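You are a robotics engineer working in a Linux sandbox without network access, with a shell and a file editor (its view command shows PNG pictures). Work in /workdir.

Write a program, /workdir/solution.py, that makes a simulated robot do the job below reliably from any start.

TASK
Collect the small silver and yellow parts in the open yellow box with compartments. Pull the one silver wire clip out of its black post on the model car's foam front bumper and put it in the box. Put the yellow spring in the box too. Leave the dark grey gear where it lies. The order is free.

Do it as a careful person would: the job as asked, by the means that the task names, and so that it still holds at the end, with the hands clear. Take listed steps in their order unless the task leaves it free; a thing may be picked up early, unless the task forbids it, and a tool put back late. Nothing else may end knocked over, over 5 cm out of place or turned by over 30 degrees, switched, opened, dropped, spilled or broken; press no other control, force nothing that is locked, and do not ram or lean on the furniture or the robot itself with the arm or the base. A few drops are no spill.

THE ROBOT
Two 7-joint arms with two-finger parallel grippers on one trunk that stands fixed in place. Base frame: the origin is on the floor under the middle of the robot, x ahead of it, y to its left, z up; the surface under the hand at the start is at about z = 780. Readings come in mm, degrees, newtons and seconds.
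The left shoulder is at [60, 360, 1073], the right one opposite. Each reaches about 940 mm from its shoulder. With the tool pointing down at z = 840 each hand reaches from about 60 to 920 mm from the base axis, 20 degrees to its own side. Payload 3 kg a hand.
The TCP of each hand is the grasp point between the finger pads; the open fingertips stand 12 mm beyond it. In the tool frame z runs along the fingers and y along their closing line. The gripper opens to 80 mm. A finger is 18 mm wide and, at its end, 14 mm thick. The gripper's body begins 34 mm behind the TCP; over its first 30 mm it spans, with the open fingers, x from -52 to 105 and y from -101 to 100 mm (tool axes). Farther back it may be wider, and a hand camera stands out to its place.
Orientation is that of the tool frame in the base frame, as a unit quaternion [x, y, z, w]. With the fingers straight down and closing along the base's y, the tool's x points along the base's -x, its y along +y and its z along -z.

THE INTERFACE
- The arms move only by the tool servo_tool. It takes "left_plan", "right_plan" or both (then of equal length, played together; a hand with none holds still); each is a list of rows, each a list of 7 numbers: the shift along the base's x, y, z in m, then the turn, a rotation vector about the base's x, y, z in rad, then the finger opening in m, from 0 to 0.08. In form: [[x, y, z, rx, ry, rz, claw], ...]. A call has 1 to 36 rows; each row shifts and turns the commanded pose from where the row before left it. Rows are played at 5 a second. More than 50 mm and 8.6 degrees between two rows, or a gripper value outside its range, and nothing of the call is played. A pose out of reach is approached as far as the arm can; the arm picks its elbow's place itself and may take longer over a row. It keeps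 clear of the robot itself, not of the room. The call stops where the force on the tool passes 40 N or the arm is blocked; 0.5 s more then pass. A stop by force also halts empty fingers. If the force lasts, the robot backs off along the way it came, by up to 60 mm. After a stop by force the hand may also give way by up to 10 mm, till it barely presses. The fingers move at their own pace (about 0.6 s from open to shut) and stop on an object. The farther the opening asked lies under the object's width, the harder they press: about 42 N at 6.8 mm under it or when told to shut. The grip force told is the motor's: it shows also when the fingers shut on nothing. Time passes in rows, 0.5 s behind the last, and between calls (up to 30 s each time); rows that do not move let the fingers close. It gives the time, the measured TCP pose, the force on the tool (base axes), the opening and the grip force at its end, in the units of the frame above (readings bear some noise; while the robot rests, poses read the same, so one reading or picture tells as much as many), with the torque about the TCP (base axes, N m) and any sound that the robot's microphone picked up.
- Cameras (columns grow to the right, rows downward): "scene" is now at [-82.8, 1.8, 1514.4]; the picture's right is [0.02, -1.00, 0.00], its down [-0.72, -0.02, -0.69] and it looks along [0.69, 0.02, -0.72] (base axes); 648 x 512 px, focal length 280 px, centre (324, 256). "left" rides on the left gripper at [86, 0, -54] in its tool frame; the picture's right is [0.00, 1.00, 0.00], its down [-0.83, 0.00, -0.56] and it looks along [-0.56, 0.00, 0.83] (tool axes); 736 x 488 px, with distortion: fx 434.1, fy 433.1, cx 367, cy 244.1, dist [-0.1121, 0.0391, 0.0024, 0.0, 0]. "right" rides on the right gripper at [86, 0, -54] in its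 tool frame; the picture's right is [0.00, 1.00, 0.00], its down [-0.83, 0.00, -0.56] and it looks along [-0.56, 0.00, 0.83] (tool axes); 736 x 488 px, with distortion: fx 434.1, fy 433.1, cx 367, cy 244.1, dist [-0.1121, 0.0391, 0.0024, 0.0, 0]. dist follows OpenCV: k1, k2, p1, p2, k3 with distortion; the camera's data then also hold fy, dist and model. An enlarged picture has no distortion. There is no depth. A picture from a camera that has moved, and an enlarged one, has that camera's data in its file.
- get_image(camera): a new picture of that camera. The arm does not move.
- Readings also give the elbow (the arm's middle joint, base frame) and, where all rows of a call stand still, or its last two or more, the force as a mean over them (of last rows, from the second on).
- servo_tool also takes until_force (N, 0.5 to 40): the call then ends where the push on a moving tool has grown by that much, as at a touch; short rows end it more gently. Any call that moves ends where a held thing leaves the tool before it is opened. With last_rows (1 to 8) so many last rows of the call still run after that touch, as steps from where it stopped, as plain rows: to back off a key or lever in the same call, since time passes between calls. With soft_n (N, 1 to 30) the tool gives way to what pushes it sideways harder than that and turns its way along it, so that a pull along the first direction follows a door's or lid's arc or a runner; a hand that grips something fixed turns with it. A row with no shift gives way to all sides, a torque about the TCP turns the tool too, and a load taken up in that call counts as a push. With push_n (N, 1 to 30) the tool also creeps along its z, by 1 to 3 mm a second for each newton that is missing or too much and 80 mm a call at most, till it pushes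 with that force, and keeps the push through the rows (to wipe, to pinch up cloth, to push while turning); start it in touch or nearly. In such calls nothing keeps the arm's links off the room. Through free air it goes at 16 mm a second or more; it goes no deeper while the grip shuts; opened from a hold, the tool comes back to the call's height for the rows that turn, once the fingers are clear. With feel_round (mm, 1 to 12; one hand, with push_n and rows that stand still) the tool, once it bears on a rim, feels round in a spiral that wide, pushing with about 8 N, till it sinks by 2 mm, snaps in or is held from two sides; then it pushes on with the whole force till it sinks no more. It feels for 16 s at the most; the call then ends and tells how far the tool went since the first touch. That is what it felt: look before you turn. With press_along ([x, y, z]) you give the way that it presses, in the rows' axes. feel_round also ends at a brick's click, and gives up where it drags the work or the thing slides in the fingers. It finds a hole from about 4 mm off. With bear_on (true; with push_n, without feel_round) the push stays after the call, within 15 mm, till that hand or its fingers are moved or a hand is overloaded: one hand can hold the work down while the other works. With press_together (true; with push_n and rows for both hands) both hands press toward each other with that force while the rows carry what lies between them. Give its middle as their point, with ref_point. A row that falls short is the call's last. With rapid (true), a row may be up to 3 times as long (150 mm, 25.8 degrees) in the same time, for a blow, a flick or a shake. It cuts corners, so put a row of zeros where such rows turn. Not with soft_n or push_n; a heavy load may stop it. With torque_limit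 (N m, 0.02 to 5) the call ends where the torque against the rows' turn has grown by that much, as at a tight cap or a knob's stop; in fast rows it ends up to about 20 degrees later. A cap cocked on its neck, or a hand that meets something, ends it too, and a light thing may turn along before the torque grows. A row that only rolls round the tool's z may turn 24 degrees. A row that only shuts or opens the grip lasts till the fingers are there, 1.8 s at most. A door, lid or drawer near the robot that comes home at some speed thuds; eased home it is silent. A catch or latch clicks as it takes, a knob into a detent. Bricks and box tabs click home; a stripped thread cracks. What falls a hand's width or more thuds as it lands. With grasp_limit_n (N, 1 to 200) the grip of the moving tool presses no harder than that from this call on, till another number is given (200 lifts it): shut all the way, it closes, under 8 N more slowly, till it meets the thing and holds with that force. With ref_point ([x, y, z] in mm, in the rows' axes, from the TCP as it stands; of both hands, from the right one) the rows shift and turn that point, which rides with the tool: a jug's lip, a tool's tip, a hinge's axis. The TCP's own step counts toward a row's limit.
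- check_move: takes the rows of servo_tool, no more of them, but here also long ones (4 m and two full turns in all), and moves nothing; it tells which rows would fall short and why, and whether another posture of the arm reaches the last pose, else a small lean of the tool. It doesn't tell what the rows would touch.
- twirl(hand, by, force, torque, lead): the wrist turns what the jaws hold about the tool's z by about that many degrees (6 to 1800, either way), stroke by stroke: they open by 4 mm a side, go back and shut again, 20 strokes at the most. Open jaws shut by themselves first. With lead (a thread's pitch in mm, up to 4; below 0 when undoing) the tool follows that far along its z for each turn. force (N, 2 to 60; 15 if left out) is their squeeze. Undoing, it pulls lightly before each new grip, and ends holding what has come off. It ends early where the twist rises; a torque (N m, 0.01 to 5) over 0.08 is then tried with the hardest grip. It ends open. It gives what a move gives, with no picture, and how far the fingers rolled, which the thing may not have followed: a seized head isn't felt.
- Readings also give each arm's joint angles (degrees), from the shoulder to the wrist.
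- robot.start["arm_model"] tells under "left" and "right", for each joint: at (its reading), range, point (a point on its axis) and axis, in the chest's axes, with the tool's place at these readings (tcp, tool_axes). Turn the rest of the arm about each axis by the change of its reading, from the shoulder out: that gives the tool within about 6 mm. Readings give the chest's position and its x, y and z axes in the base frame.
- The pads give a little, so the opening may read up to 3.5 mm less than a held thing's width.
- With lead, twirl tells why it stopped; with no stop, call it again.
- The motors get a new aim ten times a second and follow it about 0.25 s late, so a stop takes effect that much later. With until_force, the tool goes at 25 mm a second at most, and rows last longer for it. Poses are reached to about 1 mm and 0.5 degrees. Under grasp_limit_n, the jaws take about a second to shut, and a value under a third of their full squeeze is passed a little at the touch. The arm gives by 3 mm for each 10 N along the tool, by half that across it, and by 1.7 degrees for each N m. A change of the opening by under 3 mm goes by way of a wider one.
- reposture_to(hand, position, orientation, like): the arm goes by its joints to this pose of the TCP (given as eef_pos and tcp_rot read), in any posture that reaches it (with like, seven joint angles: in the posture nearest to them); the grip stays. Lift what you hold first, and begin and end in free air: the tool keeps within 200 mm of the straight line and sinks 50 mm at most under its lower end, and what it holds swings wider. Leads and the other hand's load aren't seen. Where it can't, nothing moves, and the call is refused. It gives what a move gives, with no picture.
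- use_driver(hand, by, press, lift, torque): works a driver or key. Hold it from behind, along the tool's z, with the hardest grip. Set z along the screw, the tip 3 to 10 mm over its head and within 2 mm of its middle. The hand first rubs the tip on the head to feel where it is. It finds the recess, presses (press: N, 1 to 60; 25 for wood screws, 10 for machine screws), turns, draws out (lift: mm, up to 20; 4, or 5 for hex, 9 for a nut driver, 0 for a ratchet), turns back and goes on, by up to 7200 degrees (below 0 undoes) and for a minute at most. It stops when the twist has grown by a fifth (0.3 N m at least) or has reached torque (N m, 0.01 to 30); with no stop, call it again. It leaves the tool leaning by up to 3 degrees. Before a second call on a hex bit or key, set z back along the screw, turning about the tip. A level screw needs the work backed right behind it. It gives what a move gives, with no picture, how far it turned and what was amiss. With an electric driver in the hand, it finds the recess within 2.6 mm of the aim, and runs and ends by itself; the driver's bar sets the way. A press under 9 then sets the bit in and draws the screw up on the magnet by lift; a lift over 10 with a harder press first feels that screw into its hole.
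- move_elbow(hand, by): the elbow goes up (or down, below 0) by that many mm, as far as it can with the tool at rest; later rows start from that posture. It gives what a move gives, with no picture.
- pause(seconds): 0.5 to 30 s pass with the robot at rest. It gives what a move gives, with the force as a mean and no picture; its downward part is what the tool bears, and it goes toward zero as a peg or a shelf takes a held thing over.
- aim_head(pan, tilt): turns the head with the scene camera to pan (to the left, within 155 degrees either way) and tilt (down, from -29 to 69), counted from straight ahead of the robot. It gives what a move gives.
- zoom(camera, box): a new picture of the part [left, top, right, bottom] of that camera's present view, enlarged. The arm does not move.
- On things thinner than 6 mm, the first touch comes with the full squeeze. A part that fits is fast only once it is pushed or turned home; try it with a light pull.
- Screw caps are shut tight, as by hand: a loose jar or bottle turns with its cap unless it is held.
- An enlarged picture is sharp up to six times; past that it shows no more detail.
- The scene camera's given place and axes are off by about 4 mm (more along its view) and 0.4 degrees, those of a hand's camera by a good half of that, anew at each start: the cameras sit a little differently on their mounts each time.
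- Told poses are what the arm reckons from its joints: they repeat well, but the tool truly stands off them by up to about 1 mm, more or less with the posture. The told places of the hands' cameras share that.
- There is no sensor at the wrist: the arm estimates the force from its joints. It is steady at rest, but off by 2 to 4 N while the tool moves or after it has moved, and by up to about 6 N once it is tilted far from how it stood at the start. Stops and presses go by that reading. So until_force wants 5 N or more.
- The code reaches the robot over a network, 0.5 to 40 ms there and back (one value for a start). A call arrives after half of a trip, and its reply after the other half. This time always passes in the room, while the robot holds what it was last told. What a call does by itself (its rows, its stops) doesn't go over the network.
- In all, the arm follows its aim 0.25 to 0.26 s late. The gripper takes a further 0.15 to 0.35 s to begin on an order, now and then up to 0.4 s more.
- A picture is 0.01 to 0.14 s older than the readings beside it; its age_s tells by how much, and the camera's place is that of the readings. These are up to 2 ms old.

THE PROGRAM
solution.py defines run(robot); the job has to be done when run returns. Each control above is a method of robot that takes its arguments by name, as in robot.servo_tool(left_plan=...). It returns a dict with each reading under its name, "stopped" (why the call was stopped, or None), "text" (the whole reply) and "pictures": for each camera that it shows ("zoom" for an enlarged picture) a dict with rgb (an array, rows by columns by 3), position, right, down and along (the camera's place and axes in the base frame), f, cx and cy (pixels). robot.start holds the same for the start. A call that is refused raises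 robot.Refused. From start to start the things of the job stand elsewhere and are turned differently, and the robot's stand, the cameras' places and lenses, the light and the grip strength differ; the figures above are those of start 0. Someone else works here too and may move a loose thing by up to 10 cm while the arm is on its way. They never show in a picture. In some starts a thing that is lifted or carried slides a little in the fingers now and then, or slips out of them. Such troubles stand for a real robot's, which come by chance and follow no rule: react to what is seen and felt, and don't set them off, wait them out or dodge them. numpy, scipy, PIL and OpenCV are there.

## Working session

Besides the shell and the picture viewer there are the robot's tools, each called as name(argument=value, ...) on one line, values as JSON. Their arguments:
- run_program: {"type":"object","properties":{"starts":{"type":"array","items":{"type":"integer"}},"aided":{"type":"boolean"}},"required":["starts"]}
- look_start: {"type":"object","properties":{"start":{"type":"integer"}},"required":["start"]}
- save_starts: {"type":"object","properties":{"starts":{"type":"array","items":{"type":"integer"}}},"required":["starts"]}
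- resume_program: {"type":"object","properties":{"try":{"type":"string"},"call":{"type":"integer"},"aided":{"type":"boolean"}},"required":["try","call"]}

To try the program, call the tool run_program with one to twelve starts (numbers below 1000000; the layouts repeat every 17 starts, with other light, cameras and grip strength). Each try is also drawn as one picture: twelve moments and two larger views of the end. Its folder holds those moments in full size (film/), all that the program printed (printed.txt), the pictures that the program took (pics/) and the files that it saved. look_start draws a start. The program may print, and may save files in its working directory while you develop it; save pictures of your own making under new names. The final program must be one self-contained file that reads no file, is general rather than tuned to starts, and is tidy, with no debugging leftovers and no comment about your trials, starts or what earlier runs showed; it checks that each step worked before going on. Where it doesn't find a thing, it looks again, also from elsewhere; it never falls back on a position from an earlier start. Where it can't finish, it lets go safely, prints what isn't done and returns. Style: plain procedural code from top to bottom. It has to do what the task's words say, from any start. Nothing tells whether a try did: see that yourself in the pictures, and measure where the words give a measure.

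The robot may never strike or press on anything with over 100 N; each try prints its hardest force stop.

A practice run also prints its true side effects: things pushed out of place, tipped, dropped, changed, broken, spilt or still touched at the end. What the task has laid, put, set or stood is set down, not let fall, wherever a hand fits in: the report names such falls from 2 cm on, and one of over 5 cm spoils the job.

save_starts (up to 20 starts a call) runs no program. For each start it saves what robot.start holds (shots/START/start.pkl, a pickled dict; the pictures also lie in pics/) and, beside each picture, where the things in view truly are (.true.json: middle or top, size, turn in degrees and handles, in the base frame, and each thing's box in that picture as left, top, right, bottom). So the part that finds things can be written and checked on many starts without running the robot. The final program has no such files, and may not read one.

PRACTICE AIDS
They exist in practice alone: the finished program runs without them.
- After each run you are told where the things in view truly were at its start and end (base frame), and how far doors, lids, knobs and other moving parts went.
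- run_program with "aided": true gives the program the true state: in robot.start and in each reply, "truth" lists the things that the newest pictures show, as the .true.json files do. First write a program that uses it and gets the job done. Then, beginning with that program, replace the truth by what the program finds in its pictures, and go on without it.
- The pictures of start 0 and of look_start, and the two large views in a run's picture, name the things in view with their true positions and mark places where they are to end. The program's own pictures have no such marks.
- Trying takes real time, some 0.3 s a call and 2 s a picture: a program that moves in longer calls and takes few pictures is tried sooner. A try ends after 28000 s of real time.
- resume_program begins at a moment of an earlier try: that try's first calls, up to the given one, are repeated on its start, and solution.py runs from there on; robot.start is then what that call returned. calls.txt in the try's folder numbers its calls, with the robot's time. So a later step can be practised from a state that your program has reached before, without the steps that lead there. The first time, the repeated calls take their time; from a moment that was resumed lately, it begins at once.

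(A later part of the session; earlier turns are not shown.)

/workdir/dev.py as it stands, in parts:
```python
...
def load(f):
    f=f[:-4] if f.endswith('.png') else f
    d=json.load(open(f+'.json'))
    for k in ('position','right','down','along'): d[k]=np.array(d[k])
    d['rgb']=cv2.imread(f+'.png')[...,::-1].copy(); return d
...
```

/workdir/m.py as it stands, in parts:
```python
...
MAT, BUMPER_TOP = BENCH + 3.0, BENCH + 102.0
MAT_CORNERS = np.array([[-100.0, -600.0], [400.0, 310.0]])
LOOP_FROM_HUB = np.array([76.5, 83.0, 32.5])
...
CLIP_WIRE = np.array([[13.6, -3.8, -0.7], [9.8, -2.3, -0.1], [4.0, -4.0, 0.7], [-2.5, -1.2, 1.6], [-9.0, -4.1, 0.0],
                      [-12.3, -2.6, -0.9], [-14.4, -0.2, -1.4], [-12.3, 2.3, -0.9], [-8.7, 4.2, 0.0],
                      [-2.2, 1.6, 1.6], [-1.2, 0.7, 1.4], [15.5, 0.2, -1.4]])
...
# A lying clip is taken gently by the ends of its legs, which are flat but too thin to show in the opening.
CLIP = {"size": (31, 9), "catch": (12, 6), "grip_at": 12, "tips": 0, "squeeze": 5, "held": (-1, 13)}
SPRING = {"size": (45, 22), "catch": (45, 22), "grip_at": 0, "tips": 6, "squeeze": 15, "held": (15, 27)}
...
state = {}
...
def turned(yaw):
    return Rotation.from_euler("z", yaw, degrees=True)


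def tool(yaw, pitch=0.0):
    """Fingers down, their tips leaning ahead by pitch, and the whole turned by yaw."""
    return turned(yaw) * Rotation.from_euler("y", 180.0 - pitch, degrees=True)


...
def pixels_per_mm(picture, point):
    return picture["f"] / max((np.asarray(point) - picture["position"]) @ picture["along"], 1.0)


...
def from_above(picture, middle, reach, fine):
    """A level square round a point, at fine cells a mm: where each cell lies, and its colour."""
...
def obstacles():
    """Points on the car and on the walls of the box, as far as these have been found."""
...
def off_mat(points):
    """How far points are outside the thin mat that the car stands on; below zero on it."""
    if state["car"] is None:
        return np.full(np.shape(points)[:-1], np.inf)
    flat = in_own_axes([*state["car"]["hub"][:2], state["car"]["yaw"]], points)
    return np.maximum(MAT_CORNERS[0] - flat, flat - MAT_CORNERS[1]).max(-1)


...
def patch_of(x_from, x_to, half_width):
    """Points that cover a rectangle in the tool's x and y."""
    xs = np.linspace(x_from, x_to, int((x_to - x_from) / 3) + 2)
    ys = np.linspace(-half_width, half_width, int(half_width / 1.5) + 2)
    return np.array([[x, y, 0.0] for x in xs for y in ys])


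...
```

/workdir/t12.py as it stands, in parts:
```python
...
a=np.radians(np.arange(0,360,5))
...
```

```bash
cd /workdir && cat src/p5_task.py
```

```text
# ---------------------------------------------------------------- keeping clear

def off_rectangle(points, low, high):
    return np.linalg.norm(np.maximum(np.maximum(low - points, points - high), 0), axis=-1)


def off_box(points):
    if state["box"] is None:
        return np.full(np.shape(points)[:-1], np.inf)
    return off_rectangle(in_own_axes(state["box"], points), -BOX_HALF, BOX_HALF)


def car_parts():
    """Points all over the car's convex parts: the bumper first, then the post, the near wheels and the chassis."""
    if state["car"] is None:
        return []
    ring = turned(np.arange(0, 360, 5)[:, None]).apply([1, 0, 0])
    curve = turned(np.arange(0, 181, 1.5)[:, None]).apply([1, 0, 0])
    bumper = [[146, 78, z] + curve * [148, 62, 0] for z in (-20, -12, -5)]
    bumper += [np.array([[x, y, -20] for x in range(20, 280, 10) for y in range(65, 110, 10)])]
    post = [[90, 83, z] + 16 * ring[::6] for z in range(10, 80, 8)]
    sections = [(-8, 20), (-8, 40), (-8, 55)] + [(x, 63) for x in range(-4, 55, 8)]
    wheel = np.vstack([[x, 0, 0] + radius * ring[:, ::-1] for x, radius in sections])
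    sides = along_line(np.array([[290, 62, 0], [60, 62, 0], [35, -70, 0], [35, -400, 0]]), 70)
    chassis = [sides + z * UP for z in range(-30, 130, 12)]
    parts = [np.vstack(bumper), np.vstack(post), wheel, wheel - [0, WHEELBASE, 0], np.vstack(chassis)]
    return [state["car"]["hub"] + turned(state["car"]["yaw"]).apply(part) for part in parts]


def car_points():
    return np.vstack([np.empty((0, 3)), *car_parts()])


def obstacles():
    """Points on the car and on the walls of the box, as far as these have been found."""
    parts = [car_points()]
    if state["box"] is not None:
        rim = along_line(BOX_HALF * [[1, 1], [1, -1], [-1, -1], [-1, 1], [1, 1]], 190)
        parts += [in_base(state["box"], rim, BOX_RIM - below) for below in (0, 12, 24)]
    return np.vstack(parts)


def off_mat(points):
    """How far points are outside the thin mat that the car stands on; below zero on it."""
    if state["car"] is None:
        return np.full(np.shape(points)[:-1], np.inf)
    flat = in_own_axes([*state["car"]["hub"][:2], state["car"]["yaw"]], points)
    return np.maximum(MAT_CORNERS[0] - flat, flat - MAT_CORNERS[1]).max(-1)


def ground_at(point):
    return MAT if off_mat(point) < 0 else BENCH


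def off_points(point, points):
    return np.linalg.norm(points[:, :2] - point[:2], axis=1).min(initial=np.inf)


def clearance(points, position, yaw, pitch, opening):
    """How near to any of the points a hand so placed comes, its fingers at any opening up to the given one."""
    local = tool(yaw, pitch).inv().apply(points[np.abs(points - position).max(1) < 260] - position)
    local[:, 1] = np.abs(local[:, 1])
    boxes = np.vstack([HAND_BOXES, FINGER_BOXES + [[0, 0, 0], [0, opening / 2, 0]]])
    return min(off_rectangle(local, low, high).min(initial=np.inf) for low, high in boxes)


def way_is_clear(points, start, end, yaw, pitch, opening):
    stations = np.linspace(start, end, int(np.linalg.norm(end - start) / 12) + 2)
    return all(clearance(points, station, yaw, pitch, opening) > 2 for station in stations)


def patch_of(x_from, x_to, half_width):
    """Points that cover a rectangle in the tool's x and y."""
    xs = np.linspace(x_from, x_to, int((x_to - x_from) / 3) + 2)
    ys = np.linspace(-half_width, half_width, int(half_width / 1.5) + 2)
    return np.array([[x, y, 0.0] for x in xs for y in ys])


def travel(hand, position, yaw, pitch=0.0, step=45.0):
    """Up, across and down to a pose: low over the open bench, high where the car is in the way."""
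    way = np.linspace([*tool_pose(hand)[0], *tool_angles(hand)], [*position, yaw, pitch], 20)
    way[:, 2] = np.maximum(way[:, 2], CARRY_HEIGHT)
    points = obstacles()
    low = state["car"] is not None and all(clearance(points, at[:3], at[3], at[4], 80) > 15 for at in way)
    lowest = CARRY_HEIGHT if low else HIGH_OVER_CAR
    if not rise(hand, lowest, step):
        return False
    if position[2] < lowest - 3 and not move(hand, np.r_[position[:2], lowest], yaw, pitch, step):
        return False
    return move(hand, position, yaw, pitch, step)


def ways_by_room(position, length, points):
    """Level shifts of a given length, first those that lead to room, well on the bench and well within reach."""
    def room(at):
        stretch = off_points(at, np.array(list(SHOULDER.values())))
        return min(off_points(at, points), off_box(at), at[0] - 300, ARM_REACH - stretch)

    def merit(way):
        on_mat_edge = abs(off_mat(position + way)) < 25
        return room(position + 0.3 * way) + room(position + way) - 60 * on_mat_edge

    return sorted(turned(np.arange(0, 360, 22.5)[:, None]).apply([length, 0, 0]), key=merit, reverse=True)


# ---------------------------------------------------------------- looking about

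def search_scene(finder):
    """Ask a finder in the head camera's view of the bench, then in its views to either side."""
    park(state["working"])
    for pan, middle in ((0, 0), (25, 400), (-25, -400)):
        if state["pan"] != pan:
            aim_head(pan)
        found = finder(look("scene", corners([530, middle, BENCH + 40], [290, 480, 40])))
        if found is not None:
            return found
    return None


def look_down(hand, target, half):
    """A picture of a place from as nearly above it as the arm can get."""
    yaw = bearing(hand, target)
    for pitch, slant in ((-28, 2), (-15, 8), (0, 22), (10, 40)):
        position = view_position(hand, target, yaw, pitch, 300, slant)
        position[2] = max(position[2], HIGH_OVER_CAR)
        if in_reach(hand, (position, yaw, pitch)):
            break
    travel(hand, position, yaw, pitch)
    return look(hand, corners(target + 15 * UP, [half, half, 15]))


def look_into_box(aside=0.0):
    """Find the box anew and look down into it, from above it or from aside. Gives the picture, or None."""
    for attempt in range(4):
        box = state["box"] if attempt == 0 and state["box"] is not None else search_scene(find_box)
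        if box is None:
            continue
        hand = state["holder"] or take_hand(box)
        target = in_base(box, [aside, aside], BOX_FLOOR)
        picture = look_down(work_with(hand), target, 105 + abs(aside))
        seen = find_box(picture)
        if seen is not None and np.linalg.norm(seen[:2] - box[:2]) < 25:
            state["box"], state["filled"] = seen, things_on_floor(picture, seen)
            return picture
    return None


def seen_in_box(shows):
    for aside in (0.0, 25.0):
        picture = look_into_box(aside)
        if picture is not None and shows(picture):
            return True
    return False


def search_bench(finder, near, places=()):
    """Look over the bench with a hand's camera, place by place outward from a point. Gives a pose, or None."""
    steps = np.arange(-480, 481, 160)
    grid = [np.array([x, y, BENCH]) for x in np.unique(np.clip(near[0] + steps, 330, 820)) for y in near[1] + steps]
    car = car_points()
    before_car = [place for place in grid if not (car[np.abs(car[:, 1] - place[1]) < 10, 0] < place[0] - 60).any()]
    round_box = in_base(state["box"], (BOX_HALF + 40) * [[1, 0], [0, 1], [-1, 0], [0, -1]], BENCH)
    places = [place for place in (*places, *before_car, *round_box) if abs(place[1]) < 600]
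    best = None
    for place in sorted(places, key=lambda place: np.linalg.norm(place[:2] - near[:2]))[:22]:
        pose = finder(look_down(take_hand(place), place, 110), place, 100)
        if pose is not None and (best is None or pose["match"] > best["match"]):
            best = pose
            if best["match"] > SURE:
                break
    return best


# ---------------------------------------------------------------- setting a part down in the box

FLOOR_GRID = np.stack(np.meshgrid(np.arange(-80, 80.1, 0.5), np.arange(-64, 64.1, 0.5), indexing="ij"), -1)


def wall_room(points):
    """How far points in the box's axes are from its walls and dividers."""
    room = (BOX_HALF - 5.5 - np.abs(points)).min(-1)
    for low, high in DIVIDERS:
        room = np.minimum(room, off_rectangle(points, low, high) - 1)
    return room


def floor_in_view(picture, box):
    """Which points of the box's floor no wall hides."""
    eye = in_own_axes(box, picture["position"])
    pixels = project(picture, in_base(box, FLOOR_GRID, BOX_FLOOR))
    seen = sample(np.ones(picture["rgb"].shape[:2]), pixels) > 0.99
    for height in np.arange(0, BOX_RIM - BOX_FLOOR + 0.6, 2.0):
        points = FLOOR_GRID + (eye - FLOOR_GRID) * height / (picture["position"][2] - BOX_FLOOR)
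        seen &= wall_room(points) > 0.8
    return seen


def things_on_floor(picture, box):
    """Where the floor of the box shows anything but its own yellow."""
    pixels = project(picture, in_base(box, FLOOR_GRID, BOX_FLOOR + 2))
    seen = floor_in_view(picture, box)
    odd = np.zeros_like(seen)
    for image, step in ((yellowness(picture), 0.13), (log_brightness(picture, 0.8), 0.22)):
        floor = sample(image, pixels).astype(np.float32)
        floor[~seen] = ndimage.maximum_filter(np.where(seen, floor, -9), 17)[~seen]
        odd |= cv2.morphologyEx(floor, cv2.MORPH_BLACKHAT, disc(9)) > step
    things = np.zeros_like(seen)
    for patch in patches(odd & seen & (wall_room(FLOOR_GRID) > 3)):
        things[patch[:, 1], patch[:, 0]] = len(patch) >= 16
    return things


def plan_spot(hand, load):
    """The lowest release for which load and fingers have room in the box, as (position, yaw), or None."""
    box = state["box"]
    car = car_points()
    walls = wall_room(FLOOR_GRID)
    things = 0.5 * ndimage.distance_transform_edt(~state["filled"])
    spots = FLOOR_GRID[::3, ::3][walls[::3, ::3] > 8]
    half = load["release"] / 2 + 14
    overhang = np.maximum(box[0] - 30 - in_base(box, spots, 0)[:, 0], 0)    # the box may jut out over the edge

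    def room(field, points, turn):
        cells = (spots[:, None] + tool(turn).apply(points)[:, :2] - FLOOR_GRID[0, 0]) / 0.5
        return ndimage.map_coordinates(field, [cells[..., 0], cells[..., 1]], order=1, cval=-9).min(1)

    for fall, margin in ((0, 3), (7, 2.5), (13, 2), (25, 1)):
        tips = load["tips"] + fall
        depth = BOX_RIM - BOX_FLOOR - tips
        options = []
        for turn in (0, 90, 180, 270):
            clear, free = room(walls, load["outline"], turn), room(things, load["outline"], turn)
            if depth > -2:
                clear = np.minimum(clear, room(walls, patch_of(-10, 10, half + 0.75 * max(depth - 18, 0)), turn))
            if tips < 8:
                free = np.minimum(free, room(things, patch_of(-9, 9, half), turn))
            merit = np.minimum(clear, 8) + np.minimum(free, 8) / 2 - overhang / 10
            merit[(clear < margin) | ((free < margin) & (fall == 0))] = -np.inf
            position = in_base(box, spots[merit.argmax()], BOX_FLOOR + tips + FINGERTIP)
            yaw = reachable_yaw(hand, position, box[2] + turn)
            twist = abs(yaw - bearing(hand, position) + 30 * SIDE[hand])
            if np.isfinite(merit.max()) and twist < 125 and clearance(car, position, yaw, 0, 80) > 10:
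                options.append((merit.max() - twist / 60, position, yaw))
        for _, position, yaw in sorted(options, key=lambda option: -option[0]):
            if in_reach(hand, (np.r_[position[:2], CARRY_HEIGHT], yaw, 0), (position, yaw, 0)):
                return position, yaw
    return None


def let_go(hand, opening):
    set_fingers(hand, opening)
    rise(hand, CARRY_HEIGHT, 15)


def set_aside(hand, load):
    """Set what the hand holds down on a free part of the bench, within reach of both hands."""
    middle = np.array([440.0, 0.0, BENCH])
    points = np.vstack([obstacles(), other_things(look_down(hand, middle, 160), middle)])
    place = middle + ways_by_room(middle, 70 if off_box(middle) > 30 else 150, points)[0]
    yaw = bearing(hand, place)
    if travel(hand, place + (load["tips"] + FINGERTIP + 35) * UP, yaw):
        move(hand, place + (load["tips"] + FINGERTIP) * UP, yaw, step=4, until_force=6)
    let_go(hand, load["release"])


def lower_into_box(hand, load):
    """Carry the load to a free place in the box and open the fingers there. Tells whether it did."""
    plan = plan_spot(hand, load)
    if plan is None or not travel(hand, np.r_[plan[0][:2], CARRY_HEIGHT], plan[1], step=35):
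        return False
    (position, yaw), box = plan, state["box"]
    seen = find_box(look(hand, corners([*box[:2], BOX_RIM], [110, 110, 15])), box)
    if seen is None or np.abs(seen - box).max() > 5 or not holds(hand, load):
        return False
    position = in_base((box + seen) / 2, in_own_axes(box, position), position[2])
    if move(hand, position + 36 * UP, yaw, step=20):
        move(hand, position, yaw, step=4, until_force=6)
    if holds(hand, load) and tool_pose(hand)[0][2] < position[2] + 12:
        let_go(hand, load["release"])
        return True
    rise(hand, CARRY_HEIGHT, 15)
    return False


def put_in_box(hand, load):
    """Tells whether the part was let go in the box; if not, it has slipped out or is set aside for another go."""
    state["holder"], lowered = hand, False
    for attempt in range(4):
        state["last_seen"] = tool_pose(hand)[0]
        if not holds(hand, load) or (attempt > 0 and look_into_box() is None):
            break
        lowered = lower_into_box(hand, load)
    if holds(hand, load):
        set_aside(hand, load)
    elif state["opening"][hand] == 0:
        set_fingers(hand, load["release"])
    state["holder"] = None
    return lowered


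# ---------------------------------------------------------------- picking a part up from the bench

def possible_grasps(hand, part, pose):
    """The ways to get a part between the pads, the best first. Only a square one is fit to carry it by."""
    standing = pose["yaw"] is None
    axis = bearing(hand, pose["at"]) if standing else pose["yaw"]
    tips = 31 if standing else part["tips"]
    pitches = (0, 22, -48) if tips == 0 else (0, 18)
    grasps = []
    for turn, pitch, ahead, aside, spare in product(range(0, 360, 15), pitches, (0, 4, -4, 8, -8, 12, -12),
                                                    (0, 14, -14, 26, -26), (14, 8)):
        cos, sin = (1, 0) if standing else np.abs([np.cos(np.radians(turn)), np.sin(np.radians(turn))])
        extent = part["catch"][1] if standing else np.dot(part["catch"], [cos, sin])
        opening = np.dot(part["size"], [sin, cos]) + spare + 2 * abs(aside)
        if opening > 80 or abs(ahead) > extent / 2 - (2 if pitch else -2):
            continue
        yaw = reachable_yaw(hand, pose["at"], axis + turn)
        square = sin < 0.01 and pitch == aside == 0 and abs(ahead) <= 8
        cost = abs(yaw - bearing(hand, pose["at"])) + 10 * abs(ahead) + 8 * abs(aside) + 5 * abs(pitch) - 5 * spare
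        cost += 400 * (not square) + 200 * sin + 300 * state["tried"].count((turn, pitch))
        grasps.append((cost, turn, yaw, pitch, ahead, aside, opening, square))
    for _, turn, yaw, pitch, ahead, aside, opening, square in sorted(grasps):
        ahead += (pose["high_at"] if pitch else part["grip_at"]) * np.cos(np.radians(turn))
        lowest = tool(yaw, pitch).apply([8 * np.sign(pitch), 0, FINGERTIP])
        yield {"position": pose["at"] + turned(yaw).apply([ahead, aside, tips]) - lowest, "yaw": yaw, "pitch": pitch,
               "opening": opening, "square": square, "kind": (turn, pitch), "tips": tips}


def plan_grasp(hand, part, pose, others):
    """The best grasp for which the hand has room, with its ways in and out, or None."""
    points = np.vstack([obstacles(), others])
    points = points[np.abs(points - pose["at"]).max(1) < 330]
    ways = ways_by_room(pose["at"], 80, points)[:7]
    out_of_reach = []
    for grasp in possible_grasps(hand, part, pose):
        position, posture = grasp["position"], (grasp["yaw"], grasp["pitch"], grasp["opening"])
        if out_of_reach.count(grasp["kind"]) > 2 or clearance(points, position, *posture) <= 2:
            continue
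        way_out = next((way for way in ways if way_is_clear(points, position, position + way, *posture)), None)
        if way_out is None and not grasp["square"]:
            continue
        slide_in = not grasp["square"] and grasp["tips"] == 0
        for lead in [np.zeros(3)] + ([way_out + 9 * UP] if slide_in else []):
            foot, top = position + lead, np.r_[(position + lead)[:2], HIGH_OVER_CAR]
            if not way_is_clear(points, foot, top, *posture) or not way_is_clear(points, foot, position, *posture):
                continue
            if in_reach(hand, *[(at, *posture[:2]) for at in (top, foot, position)]):
                return {**grasp, "lead": lead, "way_out": way_out}
            out_of_reach.append(grasp["kind"])
    return None


def nudge_box(hand, point):
    """Slide the box a little away from a point that is too close to its wall for the fingers."""
    box = state["box"]
    local = in_own_axes(box, point)
    axis = np.argmax(np.abs(local) - BOX_HALF)
    outward = np.sign(local) * np.eye(2)[axis]
    start, end = (in_base(box, outward * (BOX_HALF + by), BENCH + 16 + FINGERTIP) for by in (22, -11))
    ahead = bearing(hand, start)
    yaw = ahead + (box[2] + 90 * axis - ahead + 90) % 180 - 90
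    if clearance(car_points(), start, yaw, 0, 20) < 10:
        return
    state["nudges"] += 1
    set_fingers(hand, 20)
    if travel(hand, start + 40 * UP, yaw) and move(hand, start, yaw, step=4, until_force=5):
        move(hand, end, yaw, step=3, until_force=8)
        move(hand, start, yaw, step=10)
    rise(hand, CARRY_HEIGHT, 15)
    look_into_box()


def come_over(hand, part, pose, finder):
    """Bring the open fingers over a part, looking again at each stage. Gives its pose and the grasp, or None."""
    others = other_things(look_down(hand, pose["at"], 110), pose["at"])
    grasp = plan_grasp(hand, part, pose, others)
    if grasp is None and off_box(pose["at"]) < 25 and state["nudges"] < 2:
        nudge_box(hand, pose["at"])
    for height in (150, 80, 80):
        if grasp is None or not grasp["square"]:
            break
        before = grasp
        set_fingers(hand, grasp["opening"] + 6)
        if not travel(hand, np.r_[grasp["position"][:2], pose["at"][2] + height], grasp["yaw"]):
            return None
        picture = look(hand, corners(pose["at"] + 20 * UP, [height * 0.6, height * 0.6, 25]))
        pose = finder(picture, pose["at"], height * 0.4)
        grasp = pose and plan_grasp(hand, part, pose, others)
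        if (height < 100 and grasp and np.linalg.norm(grasp["position"] - before["position"]) < 6
                and abs(grasp["yaw"] - before["yaw"]) < 20):
            break
    return grasp and (pose, grasp)


def close_on(hand, part, grasp):
    """Feel the way down to a grasp and shut the fingers there, unless they meet something on the way."""
    position, lead, angles = grasp["position"], grasp["lead"], (grasp["yaw"], grasp["pitch"])
    set_fingers(hand, grasp["opening"])
    above = position + lead + max(50 - grasp["tips"], 20) * UP
    near = np.linalg.norm((tool_pose(hand)[0] - above)[:2]) < 15 and grasp["square"]
    if not (move(hand, above, *angles, step=15) if near else travel(hand, above, *angles)):
        return
    if lead.any() and not all(move(hand, at, *angles, 4, until_force=6) for at in (position + lead, position + 9 * UP)):
        return
    if move(hand, position + 4 * UP, *angles, 4, until_force=5):
        move(hand, position - 4 * UP * (grasp["tips"] == 0), *angles, 1, until_force=5)
    if tool_pose(hand)[0][2] < position[2] + 5:
        set_fingers(hand, 0, grasp_limit_n=part["squeeze"])


def still_there(hand, pose, finder):
    seen = finder(look(hand, corners(pose["at"], [50, 50, 5])), pose["at"], 30)
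    return seen is not None and seen["match"] > SURE


def pick_up(hand, part, pose, finder):
    """Lift a part, or else move it to where there is room for that. Gives the hand's load, or None."""
    state["last_seen"] = pose["at"]
    found = come_over(hand, part, pose, finder)
    if found is None:
        return None
    pose, grasp = found
    state["tried"].append(grasp["kind"])
    close_on(hand, part, grasp)
    if grasp["square"] and holds(hand, part):
        rise(hand, max(CARRY_HEIGHT, pose["at"][2] + 60), 20)
        if holds(hand, part) and (gap(hand) > 2 or not still_there(hand, pose, finder)):
            state["tried"].clear()
            length, width = part["size"]
            middle = tool(grasp["yaw"]).inv().apply(pose["at"] - grasp["position"])[0]
            extent = width if pose["yaw"] is None else length
            return {"outline": patch_of(middle - extent / 2, middle + extent / 2, width / 2), "held": part["held"],
                    "tips": max(grasp["tips"], 2), "release": width + (12 if pose["yaw"] is None else 6)}
    elif not grasp["square"] and (state["opening"][hand] == 0 or grasp["lead"].any()):
        end = grasp["position"] + grasp["way_out"]
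        for at in (tool_pose(hand)[0] + 4 * UP, end + 4 * UP, end + (ground_at(end) - pose["at"][2] + 2) * UP):
            move(hand, at, grasp["yaw"], grasp["pitch"], 5, until_force=7)
        state["last_seen"] = (state["last_seen"] + end) / 2
    let_go(hand, min(max(gap(hand) + 10, 20), 80))
    return None


# ---------------------------------------------------------------- the clip

def locate_clip(hand):
    """Find the clip on its post from several sides. Gives the middle of its loop, or None."""
    car = state["car"]
    yaw, axes = car["yaw"], turned(car["yaw"])
    view = view_position(hand, car["hub"] + axes.apply([0, 30, 0]), yaw, CLIP_PITCH, 280, 50)
    if not travel(hand, view, yaw, CLIP_PITCH):
        return None
    hub = fit_wheel(look(hand, corners(car["hub"], [30, 90, 80])), car["hub"], yaw, 40)
    if hub is None:
        return None
    car["hub"] = hub
    guess = hub + axes.apply(LOOP_FROM_HUB - [6, 0, 0])
    grasp = guess - tool(yaw, CLIP_PITCH).apply(CLIP_GRIP)
    set_fingers(hand, 24)
    pictures = []
    for offset in ([-15, -60, 75], [-15, 60, 75], [-6, 0, 36]):
        if not move(hand, grasp + axes.apply(offset), yaw, CLIP_PITCH) and state["now"]["stopped"]:
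            return None
        pictures.append(look(hand, corners(guess, [18, 12, 10])))
    return fit_loop(pictures, guess, yaw, (13, 7, 5))


def pull_clip(hand, loop):
    """Pinch the loop from both sides and draw the clip out along its leg. Tells whether it came out."""
    yaw = state["car"]["yaw"]
    axes, grip = turned(yaw), tool(yaw, CLIP_PITCH)
    grasp = loop - grip.apply(CLIP_GRIP)
    back = grip.apply([0, 0, -32])
    going = move(hand, grasp + back, yaw, CLIP_PITCH) and move(hand, grasp, yaw, CLIP_PITCH, 5, until_force=8)
    if going:
        set_fingers(hand, 0, grasp_limit_n=LOOP["squeeze"])
    at_rest = push(hand)
    for _ in range(4):
        if going and gap(hand) < 6.5:   # the loop has rolled flat between the pads
            set_fingers(hand, 0, grasp_limit_n=40)
        going = going and holds(hand, LOOP) and shift(hand, axes.apply([-8.5, 0, 0]), 3)
        going = going and np.linalg.norm(push(hand) - at_rest) < 6
    if going and holds(hand, LOOP):
        for by, step in (([-55, 105, 5], 20), ([-110, 0, -45], 30)):
            going = going and shift(hand, axes.apply(by), step)
        return True
    set_fingers(hand, 20)
    shift(hand, 2 * back, 10)
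    return False


def clip_from_post():
    """Take the clip off the car. Gives the left hand's load, or None."""
    hand = work_with("left")
    for attempt in range(4):
        if attempt > 0:
            state["car"] = search_scene(find_car) or state["car"]
        loop = locate_clip(work_with(hand))
        if loop is not None and pull_clip(hand, loop):
            return {"outline": patch_of(-31, 0, 6), "held": LOOP["held"], "tips": 2, "release": 15}
        if loop is None and attempt > 0:
            break
    return None


def collect_clip():
    if state["car"] is None:
        return False
    state["last_seen"], state["tried"], doubts = state["car"]["hub"] + [0, 100, 0], [], 0
    hand, load = "left", clip_from_post()
    for _ in range(12):
        if load is not None:
            least_match = LIKELY if put_in_box(hand, load) else SURE
            if seen_in_box(lambda picture: clip_in_box(picture, least_match)):
                return True
        bumper = np.r_[(state["car"]["hub"] + turned(state["car"]["yaw"]).apply([50, 90, 0]))[:2], BUMPER_TOP]
        pose = search_bench(clip_on_bench, state["last_seen"], [bumper])
        if pose is None or pose["match"] < LIKELY:
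            doubts += 1
            if seen_in_box(lambda picture: clip_in_box(picture, LIKELY)):
                return True
        if doubts > 3:
            break
        if pose is None or (pose["match"] < LIKELY and doubts == 2):
            hand, load = "left", clip_from_post()
        else:
            hand = take_hand(pose["at"], state["box"])
            load = pick_up(hand, CLIP, pose, clip_on_bench)
    return False


# ---------------------------------------------------------------- the spring

def spring_from_head(picture):
    box, state["box"] = state["box"], find_box(picture)
    if state["box"] is None:
        state["box"] = box
    found = None
    for _, pose in springs_outside_box(picture)[:5]:
        if found is None:
            found = spring_on_bench(look("scene", corners([*pose[:2], BENCH + 20], 40)), pose, 25)
    if np.linalg.norm(state["box"][:2] - box[:2]) < 25:
        state["box"] = box
    return found


def collect_spring():
    near, searches, state["tried"] = state["box"], 0, []
    for _ in range(10):
        pose = search_scene(spring_from_head)
        if pose is None:
            if seen_in_box(spring_in_box):
                return True
            searches += 1
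            pose = search_bench(spring_on_bench, near) if searches < 3 else None
        if pose is not None:
            hand = take_hand(pose["at"], state["box"])
            load = pick_up(hand, SPRING, pose, spring_on_bench)
            if load is not None:
                put_in_box(hand, load)
            near = state["last_seen"]
        elif searches >= 3:
            break
    return False


# ---------------------------------------------------------------- the job

def get_ready(robot):
    state.update(robot=robot, now=robot.start, mount={}, mount_error={}, yaw={}, opening={},
                 car=None, box=None, pan=None, working=None, holder=None, nudges=0)
    for hand in SIDE:
        state["yaw"][hand], state["opening"][hand] = 0.0, 80.0
        calibrated = calibrate(hand, robot.start["pictures"][hand])
        park(hand)
        if not calibrated:
            calibrate(hand, robot.get_image(camera=hand)["pictures"][hand])


def withdraw():
    """Set down what a hand still holds and take the hands clear of the work."""
    for hand in SIDE:
        if state["opening"][hand] == 0:
            set_aside(work_with(hand), {"tips": 2, "release": min(gap(hand) + 10, 80)})
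    park(state["working"])


def run(robot):
    to_do = {"wire clip": collect_clip, "yellow spring": collect_spring}
    try:
        get_ready(robot)
        state["car"] = search_scene(find_car)
        if look_into_box() is None:
            print("The parts box was not found.")
        else:
            to_do = {name: collect for name, collect in to_do.items() if not collect()}
    except robot.Refused as refusal:
        print("The robot refused a call:", refusal)
    withdraw()
    for name in to_do:
        print(f"Not done: the {name} was not seen in the box.")
```

```bash
cd /workdir && cat e_edge.py && cat shim.py && cat f.sh && ls shots | head -30 && python3 - <<'E'
import json,glob
f=sorted(glob.glob('shots/0/pics/*scene*.true.json'))[0]
d=json.load(open(f))
print(json.dumps(d)[:2500])
E
```

```text
def true_of(name):
    return np.array(_T[name][0])
def lay(hand, rng):
    hub = state["car"]["hub"]
    for _ in range(200):
        at = np.r_[hub[:2] + [rng.uniform(-106, -94), rng.uniform(90, 240)], 800]
        yaw = rng.choice([-90, -90, -70, -45, 0]) + rng.uniform(-15, 15)
        if off_box(at) > 70: break
    look_down(hand, at, 50); off = true_of('body clip') - tool_pose(hand)[0]
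    off = turned(yaw).apply(turned(-tool_angles(hand)[0]).apply(off)) * [1, 1, 0]
    travel(hand, at - off, yaw); set_fingers(hand, 20); state["last_seen"] = at; rise(hand, CARRY_HEIGHT)
def run(robot):
    get_ready(robot); state["car"] = search_scene(find_car); look_into_box()
    rng = np.random.default_rng(int(abs(state["box"][0]) * 1000))
    state["tried"] = []; hand = "left"; load = clip_from_post(); hub = state["car"]["hub"]
    bumper = np.r_[(hub + [50, 90, 0])[:2], BUMPER_TOP]
    for k in range(4):
        kind = 'laid'
        state["last_seen"] = tool_pose(hand)[0]
        if load and holds(hand, load): lay(hand, rng)
        else: kind = 'slipped'
        look_down(hand, np.r_[state["last_seen"][:2], BENCH], 110)
        _p('CASE', kind, true_of('body clip') - hub * [1, 1, 0], _T['body clip'][1:3], 'offcar', round(off_points(true_of('body clip'), car_points())))
        for n in range(7):
            pose = search_bench(clip_on_bench, state["last_seen"], [bumper])
            if pose is None: _p('RES not found'); return
            err = pose['at'] - true_of('body clip')
            hand = take_hand(pose["at"], state["box"]); _G[0] = None; load = pick_up(hand, CLIP, pose, clip_on_bench)
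            _p('RES', err[:2], round(pose['match'], 2), hand, _G[0], load is not None, true_of('body clip') - hub * [1, 1, 0], _T['body clip'][1:3])
            if load is not None: break
            pass
        else: return
    put_in_box(hand, load); _p('RES in box', seen_in_box(lambda p: clip_in_box(p, SURE)), true_of('body clip'))
_G = [None]; _close_on = close_on
def close_on(hand, part, grasp):
    _close_on(hand, part, grasp); _G[0] = (grasp['kind'], round(grasp['opening']), 'lead' * int(grasp['lead'].any()), 'gap', gap(hand), 'dz', round(tool_pose(hand)[0][2] - grasp['position'][2], 1))


# ---- practice-only logging
import pickle as _pk, time as _time
np.set_printoptions(precision=1, suppress=True, linewidth=200)
_LOG = open('log.txt', 'w'); _N = [0]; _T = {}
def _p(*a): print(' '.join(map(str,a)).replace('array','').replace('np.float64','').replace('np.True_','True').replace('np.False_','False'), file=_LOG, flush=True)
class _Spy:
    def __init__(s, r): s.r = r; s.start = r.start; s.Refused = r.Refused; s.note(r.start)
    def note(s, out):
        for t in out.get('truth', []) or []:
            if t['name'] in ('body clip', 'shock spring', 'parts tray', 'model race car', 'front left body pad', 'pinion gear'):
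                v = (t['centre'], t.get('yaw'), t.get('tilt'), t.get('foot_top_z'))
                _T[t['name']] = v
    def __getattr__(s, n):
        def f(**k):
            old = dict(_T)
            out = getattr(s.r, n)(**k); _N[0] += 1; s.note(out)
            if n == 'servo_tool':
                h = 'left' if 'left_plan' in k else 'right'
                _p(f"#{_N[0]} t{out['clock']} {h[0]} n{len(k[h+'_plan'])}", out[h+'_eef_pos'], 'F', out[h+'_wrist_force'], 'w', out[h+'_width'], out[h+'_grasp_force'], 'q7', out[h+'_joint angles'][6], out['stopped'] or '', [l for l in out['text'].split('\n') if 'sound' in l or 'heard' in l or 'short' in l] or '', {a: b for a, b in _T.items() if old.get(a) != b} or '')
            if n == 'check_move' and 'short' in out['text']: _p('  check', out['text'][:150])
            return out
        return f
def _wrap(name, show=True):
    fn = globals()[name]
    def w(*a, **k):
        t = _time.time(); r = fn(*a, **k)
        _p(' ', name, '->', 'pic' if isinstance(r, dict) and 'rgb' in r else [(round(float(q['match']),2),q['at'][:2],q['yaw'],q['high_at']) for q in r[:3]] if name=='match_clip' else r, f'{_time.time()-t:.1f}s'); return r
    globals()[name] = w
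for _n in ('find_car', 'fit_wheel', 'fit_loop', 'find_box', 'spring_on_bench', 'clip_on_bench', 'match_clip', 'clip_in_box', 'spring_in_box', 'plan_grasp', 'plan_spot', 'lower_into_box', 'pull_clip', 'look_into_box') + tuple(globals().get('_MORE', ())):
    if _n in globals(): _wrap(_n)
_look = look
def look(name, points):
    p = _look(name, points); _p('  look', name, _N[0])
    q = dict(p); q['rgb'] = cv2.imencode('.png', p['rgb'][..., ::-1])[1]; q['box'] = state.get('box'); q['T'] = dict(_T); q['name'] = name; q['car'] = state.get('car')
    q['tool'] = None if name == 'scene' else (tool_pose(name)[0], tool_pose(name)[1].as_quat(), gap(name))
    _pk.dump(q, open(f'look{_N[0]:03d}.pkl', 'wb')); return p
_run = run
def run(robot):
    _run(_Spy(robot)); _p('END', _T)
#!/bin/bash
grep -v "check left\|check right\|find_box\|look_into" $1/log.txt | sed "s/stopped in row/STOP/; s/(left hand): //; s/(right hand): //; s/; the commanded pose[^{]*//; s/the force on the tool changed by as much as was asked/touch/; s/'//g; s/  */ /g; s/\([0-9]\.[0-9]\)[0-9]\{4,\}/\1/g" | awk -v a=$2 '/^#/{n=substr($1,2)+0} n>=a' | head -${3:-30} | cut -c1-${4:-200}
0
1
10
11
12
13
14
15
16
2
3
4
5
6
7
8
9
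{"time_s": 0.0, "things": [{"name": "front left body pad", "centre": [740.0, 187.0, 922.0], "moves": "turns", "axis": [1.0, 0.0, 0.0], "pivot": [740.0, 187.0, 917.0], "now": -0.0, "shut_open": [-12.0, 12.0]}, {"name": "body clip", "centre": [736.0, 187.0, 912.0], "size": [11.0, 7.0, 31.0], "yaw": -90.0, "tilt": 90, "foot_top_z": [909.0, 916.0]}, {"name": "parts tray", "centre": [382.0, 7.0, 795.0], "size": [160.0, 128.0, 31.0], "yaw": -89.0, "tilt": 0, "foot_top_z": [780.0, 811.0], "box": [295, 291, 351, 332]}, {"name": "shock spring", "centre": [470.0, -110.0, 802.0], "size": [24.0, 20.0, 45.0], "yaw": -90.0, "tilt": 0, "foot_top_z": [780.0, 825.0], "box": [356, 281, 364, 294]}, {"name": "rear left body pad", "centre": [700.0, -284.0, 955.0], "moves": "turns", "axis": [1.0, 0.0, 0.0], "pivot": [700.0, -284.0, 950.0], "now": -0.0, "shut_open": [-12.0, 12.0]}, {"name": "rear left wheel nut", "centre": [650.0, -226.0, 880.0], "size": [20.0, 17.0, 6.0], "yaw": -90.0, "tilt": 90, "foot_top_z": [871.0, 889.0]}, {"name": "rear left wheel hub", "centre": [662.0, -226.0, 880.0], "moves": "turns", "axis": [1.0, 0.0, 0.0], "pivot": [650.0, -226.0, 880.0], "now": 0.0, "shut_open": [0.0, 360.0]}, {"name": "rear left wheel", "centre": [672.0, -226.0, 880.0], "size": [102.0, 99.0, 44.0], "yaw": -90.0, "tilt": 90, "foot_top_z": [830.0, 930.0], "box": [379, 223, 407, 243]}, {"name": "rear left tyre warmer", "centre": [671.0, -226.0, 879.0], "size": [118.0, 120.0, 49.0], "yaw": -90.0, "tilt": 90, "foot_top_z": [818.0, 939.0], "box": [374, 212, 410, 246]}, {"name": "black battery plug", "centre": [738.0, -54.0, 888.0], "size": [10.0, 14.0, 17.0], "yaw": -90.0, "tilt": 0, "foot_top_z": [879.0, 896.0]}, {"name": "black battery lead", "centre": [786.0, -31.0, 923.0], "corners": [[822.0, 18.0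, 916.0], [822.0, 20.0, 910.0], [738.0, -54.0, 902.0], [738.0, -54.0, 902.0]], "top_z": 932.0, "box": [323, 192, 344, 213]}, {"name": "left battery strap", "centre": [753.0, -115.0, 881.0], "handles": [[753.0, -70.0, 884.0]], "moves": "turns", "axis": [1.0, 0.0, 0.0], "pivot": [753.0, -199.0, 880.0], "now": -0.0, "shut_open": [0.0, 100.0], "box": [345, 211, 382, 216]}, {"name": "motor fan rotor", "centre": [729.0, 0.0, 876.0], "moves": "turns", "axis": [1.0, 0.0, 0.0], "pivot": [729.0, 0.0, 876.0], "now": 0.0, "shut_open": [0.0, 360.0], "box": [323, 215, 333, 222]}, {"name": "dusting brush", "centre": [680.0, 390.0, 791.0], "size": [220.0, 51.0, 17.0], "yaw": -4.0, "tilt": 0, "foot_top_z": 
```

```bash
cd /workdir && ls runs | tail -12; for r in runs/038*; do echo $r; grep -h 'CASE\|RES' $r/log.txt | cut -c1-220; done
```

```text
036_start36
036_start37
036_start38
036_start39
036_start40
037_start24
037_start30
037_start31
037_start32
038_start21
038_start22
038_start37
runs/038_start21
CASE laid [-98.8 223.8 781. ] (-168.0, 81) offcar 163
RES [-2.7 -1.4] 0.82 left ((0, 0), 23, '', 'gap', 0.0, 'dz', (0.9)) False [-99.8 226.8 781. ] (-162.0, 81)
RES [-2.1 -0.8] 0.82 left ((180, 0), 23, '', 'gap', 0.0, 'dz', (3.7)) False [-100.8  226.8  781. ] (-162.0, 81)
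RES [-2.7 -1.2] 0.75 left ((0, 0), 23, '', 'gap', 0.0, 'dz', (4.2)) False [-100.8  226.8  781. ] (-162.0, 81)
RES [-1.9  0. ] 0.84 left ((180, 0), 23, '', 'gap', 0.0, 'dz', (3.9)) False [-100.8  226.8  781. ] (-162.0, 81)
RES [-1.9  0. ] 0.79 left ((15, 0), 31, '', 'gap', 0.0, 'dz', (4.1)) False [-101.8  226.8  781. ] (-162.0, 81)
RES [-1.9 -0.6] 0.89 left ((345, 0), 31, '', 'gap', 0.0, 'dz', (4.2)) False [-102.8  226.8  781. ] (-164.0, 81)
RES [-1.9 -0.5] 0.87 left ((30, 0), 37, '', 'gap', 0.0, 'dz', (3.8)) False [-105.8  227.8  781. ] (-152.0, 81)
runs/038_start22
CASE laid [-104.2  226.2  781. ] (-178.0, 81) offcar 169
RES [0.1 1. ] 0.91 left ((0, 0), 23, '', 'gap', 0.0, 'dz', (3.4)) False [-104.2  226.2  781. ] (-176.0, 81)
RES [0.9 1.4] 0.9 left ((180, 0), 23, '', 'gap', 0.0, 'dz', (3.1)) False [-104.2  226.2  781. ] (-176.0, 81)
RES [0.5 1. ] 0.91 left ((0, 0), 23, '', 'gap', 0.0, 'dz', (3.6)) False [-102.2  226.2  781. ] (-170.0, 81)
RES [0.1 1.4] 0.9 left ((180, 0), 23, '', 'gap', 0.0, 'dz', (3.1)) False [-102.2  226.2  781. ] (-170.0, 81)
RES [0.1 1.4] 0.91 left ((15, 0), 31, '', 'gap', 0.0, 'dz', (3.6)) False [-101.2  227.2  781. ] (-168.0, 81)
RES [0.4 1.5] 0.91 left ((345, 0), 31, '', 'gap', 0.0, 'dz', (3.7)) False [-102.2  227.2  781. ] (-173.0, 81)
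RES [0.2 2. ] 0.91 left ((165, 0), 31, '', 'gap', 0.0, 'dz', (3.0)) False [-102.2  233.2  781. ] (-172.0, 81)
runs/038_start37
CASE laid [-97.5 183.2 782. ] (-141.0, 87) offcar 134
RES [-0.3 -1. ] 0.91 left ((0, 0), 23, '', 'gap', 0.0, 'dz', (0.3)) True [-96.5 183.2 862. ] (-140.0, 87)
CASE laid [-98.5 213.2 782. ] (-157.0, 86) offcar 155
RES [-0.5 -1.9] 0.86 left ((0, 0), 23, '', 'gap', 0.0, 'dz', (0.3)) True [-98.5 212.2 862. ] (-157.0, 86)
CASE laid [-98.5 140.2 782. ] (164.0, 74) offcar 111
RES [-1.9  1.1] 0.77 left ((180, 0), 23, '', 'gap', 0.2, 'dz', (0.7)) True [-99.5 141.2 862. ] (165.0, 73)
CASE laid [-56.5 116.2 784. ] (39.0, 81) offcar 63
RES [ 0.5 -1. ] 0.97 left ((180, 0), 23, '', 'gap', 0.0, 'dz', (0.6)) True [-56.5 116.2 863. ] (37.0, 80)
RES in box True [ 367. -104.  785.]
```

```bash
cd /workdir && cat src/p*.py > m.py && cat > t_mat.py <<'E'
import pickle, glob, sys, numpy as np, cv2
import m
from m import *
def load(f):
    q=pickle.load(open(f,'rb')); q['rgb']=cv2.imdecode(q['rgb'],1)[...,::-1]; return q
tiles=[]
for r in ('runs/038_start21','runs/038_start22','runs/038_start37'):
    fs=sorted(glob.glob(r+'/look*.pkl'))
    best=None
    for f in fs:
        q=load(f)
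        if q['name']=='scene' or q['car'] is None: continue
        c=np.array(q['T']['body clip'][0])
        if c[2]>790: continue
        s=pixels_per_mm(q,c)
        if 3<s<8 and q['along'][2]<-0.9: best=q;break
    q=best or q
    c=np.array(q['T']['body clip'][0]); hub=q['car']['hub']
    mid=np.array([hub[0]-100,c[1],782.])
    places,img=from_above(q,mid,30,7)
    img=np.clip(img*1.3,0,255).astype(np.uint8).copy()
    cv2.line(img,(0,210),(60,210),(255,0,0),1)
    for k in (-10,-5,5,10): cv2.line(img,(0,210+7*k),(25,210+7*k),(0,255,0),1)
    print(r,hub,q['car']['yaw'],c,q['position'])
    tiles.append(img)
cv2.imwrite('v/a.png',np.hstack(tiles)[...,::-1])
E
python3 t_mat.py
```

```text
runs/038_start21 [698.75 103.25 880.  ] 0.17077678044585456 [596. 330. 781.] [ 583.73221888  326.09836583 1077.63940431]
runs/038_start22 [699.25  53.75 880.  ] -0.0857079084168718 [597. 281. 781.] [ 583.55473116  286.93544961 1078.02519954]Traceback (most recent call last):
  File "/workdir/t_mat.py", line 13, in <module>
    c=np.array(q['T']['body clip'][0])
               ~~~~~~^^^^^^^^^^^^^
KeyError: 'body clip'
```

View /workdir/v/a.png

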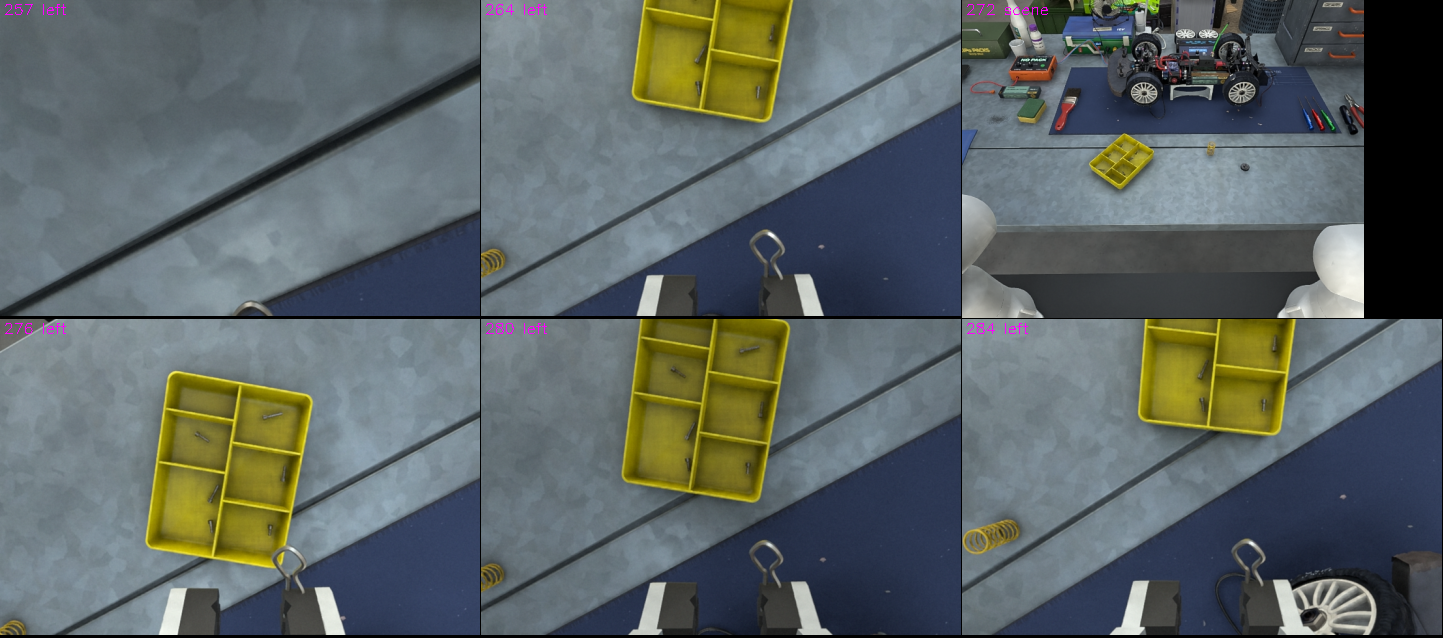

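```bash
cd /workdir && sed -i "s/if q\['name'\]=='scene' or q\['car'\] is None: continue/if q['name']=='scene' or q['car'] is None or 'body clip' not in q['T']: continue/" t_mat.py && python3 t_mat.py
```

```text
runs/038_start21 [698.75 103.25 880.  ] 0.17077678044585456 [596. 330. 781.] [ 583.73221888  326.09836583 1077.63940431]
runs/038_start22 [699.25  53.75 880.  ] -0.0857079084168718 [597. 281. 781.] [ 583.55473116  286.93544961 1078.02519954]
runs/038_start37 [750.5   53.75 880.  ] 0.08648412980993386 [ 367. -104.  785.] [ 408.96647634  -88.98050863 1084.90361695]
```

View /workdir/v/a.png

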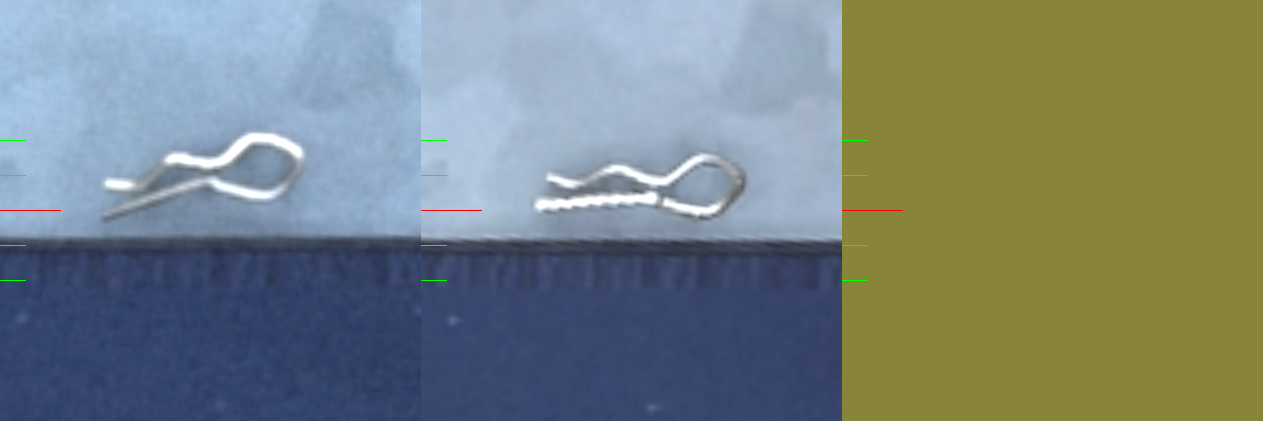

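```bash
cd /workdir && cp -r src src_v6 && python3 - <<'E'
import re
p='src/p1_head.py'; s=open(p).read()
s=s.replace('MAT_CORNERS = np.array([[-100.0, -600.0]','MAT_CORNERS = np.array([[-95.0, -600.0]')
s=s.replace('"catch": (12, 6)','"catch": (12, 8)')
open(p,'w').write(s)
p='src/p5_task.py'; s=open(p).read()
s=s.replace('''    for turn, pitch, ahead, aside, spare in product(range(0, 360, 15), pitches, (0, 4, -4, 8, -8, 12, -12),
''','''    for turn, pitch, ahead, aside, spare in product(range(0, 360, 15), pitches, (0, 4, -4, 6, -6, 8, -8, 12, -12),
''')
s=s.replace('''def plan_grasp(hand, part, pose, others):
    """The best grasp for which the hand has room, with its ways in and out, or None."""
    points = np.vstack([obstacles(), others])
''','''def mat_in_the_way(part, pose):
    """Points on the mat round a part that lies beside it: a finger that stood there would pass over the part."""
    piece = pose["at"] + turned(pose["yaw"] or 0).apply([part["grip_at"], 0, 0])
    points = np.r_[piece[:2], MAT] + turned(state["car"]["yaw"] if state["car"] else 0).apply(patch_of(-60, 60, 60))
    return points[(off_mat(points) < 0) & (off_mat(piece) > -2)]


def plan_grasp(hand, part, pose, others):
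    """The best grasp for which the hand has room, with its ways in and out, or None."""
    points = np.vstack([obstacles(), others, mat_in_the_way(part, pose)])
''')
open(p,'w').write(s)
E
cat src/p*.py > m.py; cat > t_mat2.py <<'E'
import numpy as np, time, m
from m import *
m.in_reach=lambda *a: True
state.update(car={'hub':np.array([699.,103.,880.]),'yaw':0.1}, box=np.array([380.,0,20]), tried=[])
edge=699-95
for yaw in (90,80,100,-90,-80,-100,60,120,45,135,0,180):
    row=[]
    w=(turned(yaw).apply(CLIP_WIRE))[:,0].max()+0.6
    for d in (0,2,5,10,20):
        pose={'at':np.array([edge-w-d,330.,780.]),'yaw':yaw,'high_at':-3}
        t=time.time(); g=plan_grasp('left',CLIP,pose,np.empty((0,3)))
        if g is None: row.append('None'); continue
        foot=g['position']+tool(g['yaw'],g['pitch']).apply([[x,y*(g['opening']/2+14),12] for x in(-9,9) for y in(-1,1)])
        row.append(f"{g['kind']}{'S' if g['square'] else ''} m{off_mat(foot).min():.1f} {time.time()-t:.1f}s")
    print(yaw,' | '.join(row))
E
python3 t_mat2.py
```

```text
90 None | (270, 0) m1.2 0.2s | (270, 0) m4.2 0.2s | (270, 0) m5.2 0.1s | (180, 0)S m1.8 0.1s
80 None | (105, 22) m5.0 0.8s | (285, 0) m2.1 0.2s | (285, 0) m1.1 0.1s | (0, 0)S m1.5 0.1s
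100 (255, 0) m0.6 0.1s | (255, 0) m2.6 0.1s | (255, 0) m1.9 0.1s | (255, 0) m6.6 0.1s | (180, 0)S m1.2 0.1s
-90 (90, 0) m-0.7 0.1s | (90, 0) m1.3 0.2s | (90, 0) m4.3 0.2s | (90, 0) m5.3 0.1s | (0, 0)S m1.9 0.1s
-80 None | None | (255, 22) m4.6 0.8s | (75, 0) m1.7 0.2s | (75, 0) m7.7 0.1s
-100 (105, 0) m0.8 0.2s | (105, 0) m2.8 0.2s | (105, 0) m1.8 0.1s | (105, 0) m6.8 0.1s | (180, 0)S m1.3 0.1s
60 (300, 0) m3.2 0.2s | (300, 0) m1.2 0.1s | (300, 0) m4.2 0.1s | (300, 0) m5.2 0.1s | (0, 0)S m2.3 0.1s
120 (240, 0) m5.5 0.1s | (225, 0) m1.0 0.1s | (225, 0) m4.0 0.1s | (180, 0)S m2.6 0.1s | (180, 0)S m8.0 0.1s
45 (315, 0) m3.0 0.1s | (315, 0) m1.0 0.1s | (315, 0) m4.0 0.1s | (315, 0) m5.0 0.1s | (0, 0)S m1.8 0.1s
135 (180, 0)S m-0.3 0.1s | (180, 0)S m1.7 0.1s | (180, 0)S m1.9 0.1s | (180, 0)S m4.8 0.1s | (180, 0)S m14.8 0.1s
0 (0, 0)S m2.7 0.1s | (0, 0)S m0.7 0.1s | (0, 0)S m3.7 0.1s | (0, 0)S m4.7 0.1s | (0, 0)S m14.7 0.1s
180 (180, 0)S m17.6 0.1s | (180, 0)S m19.6 0.1s | (180, 0)S m22.6 0.1s | (180, 0)S m27.6 0.1s | (180, 0)S m37.6 0.1s
```

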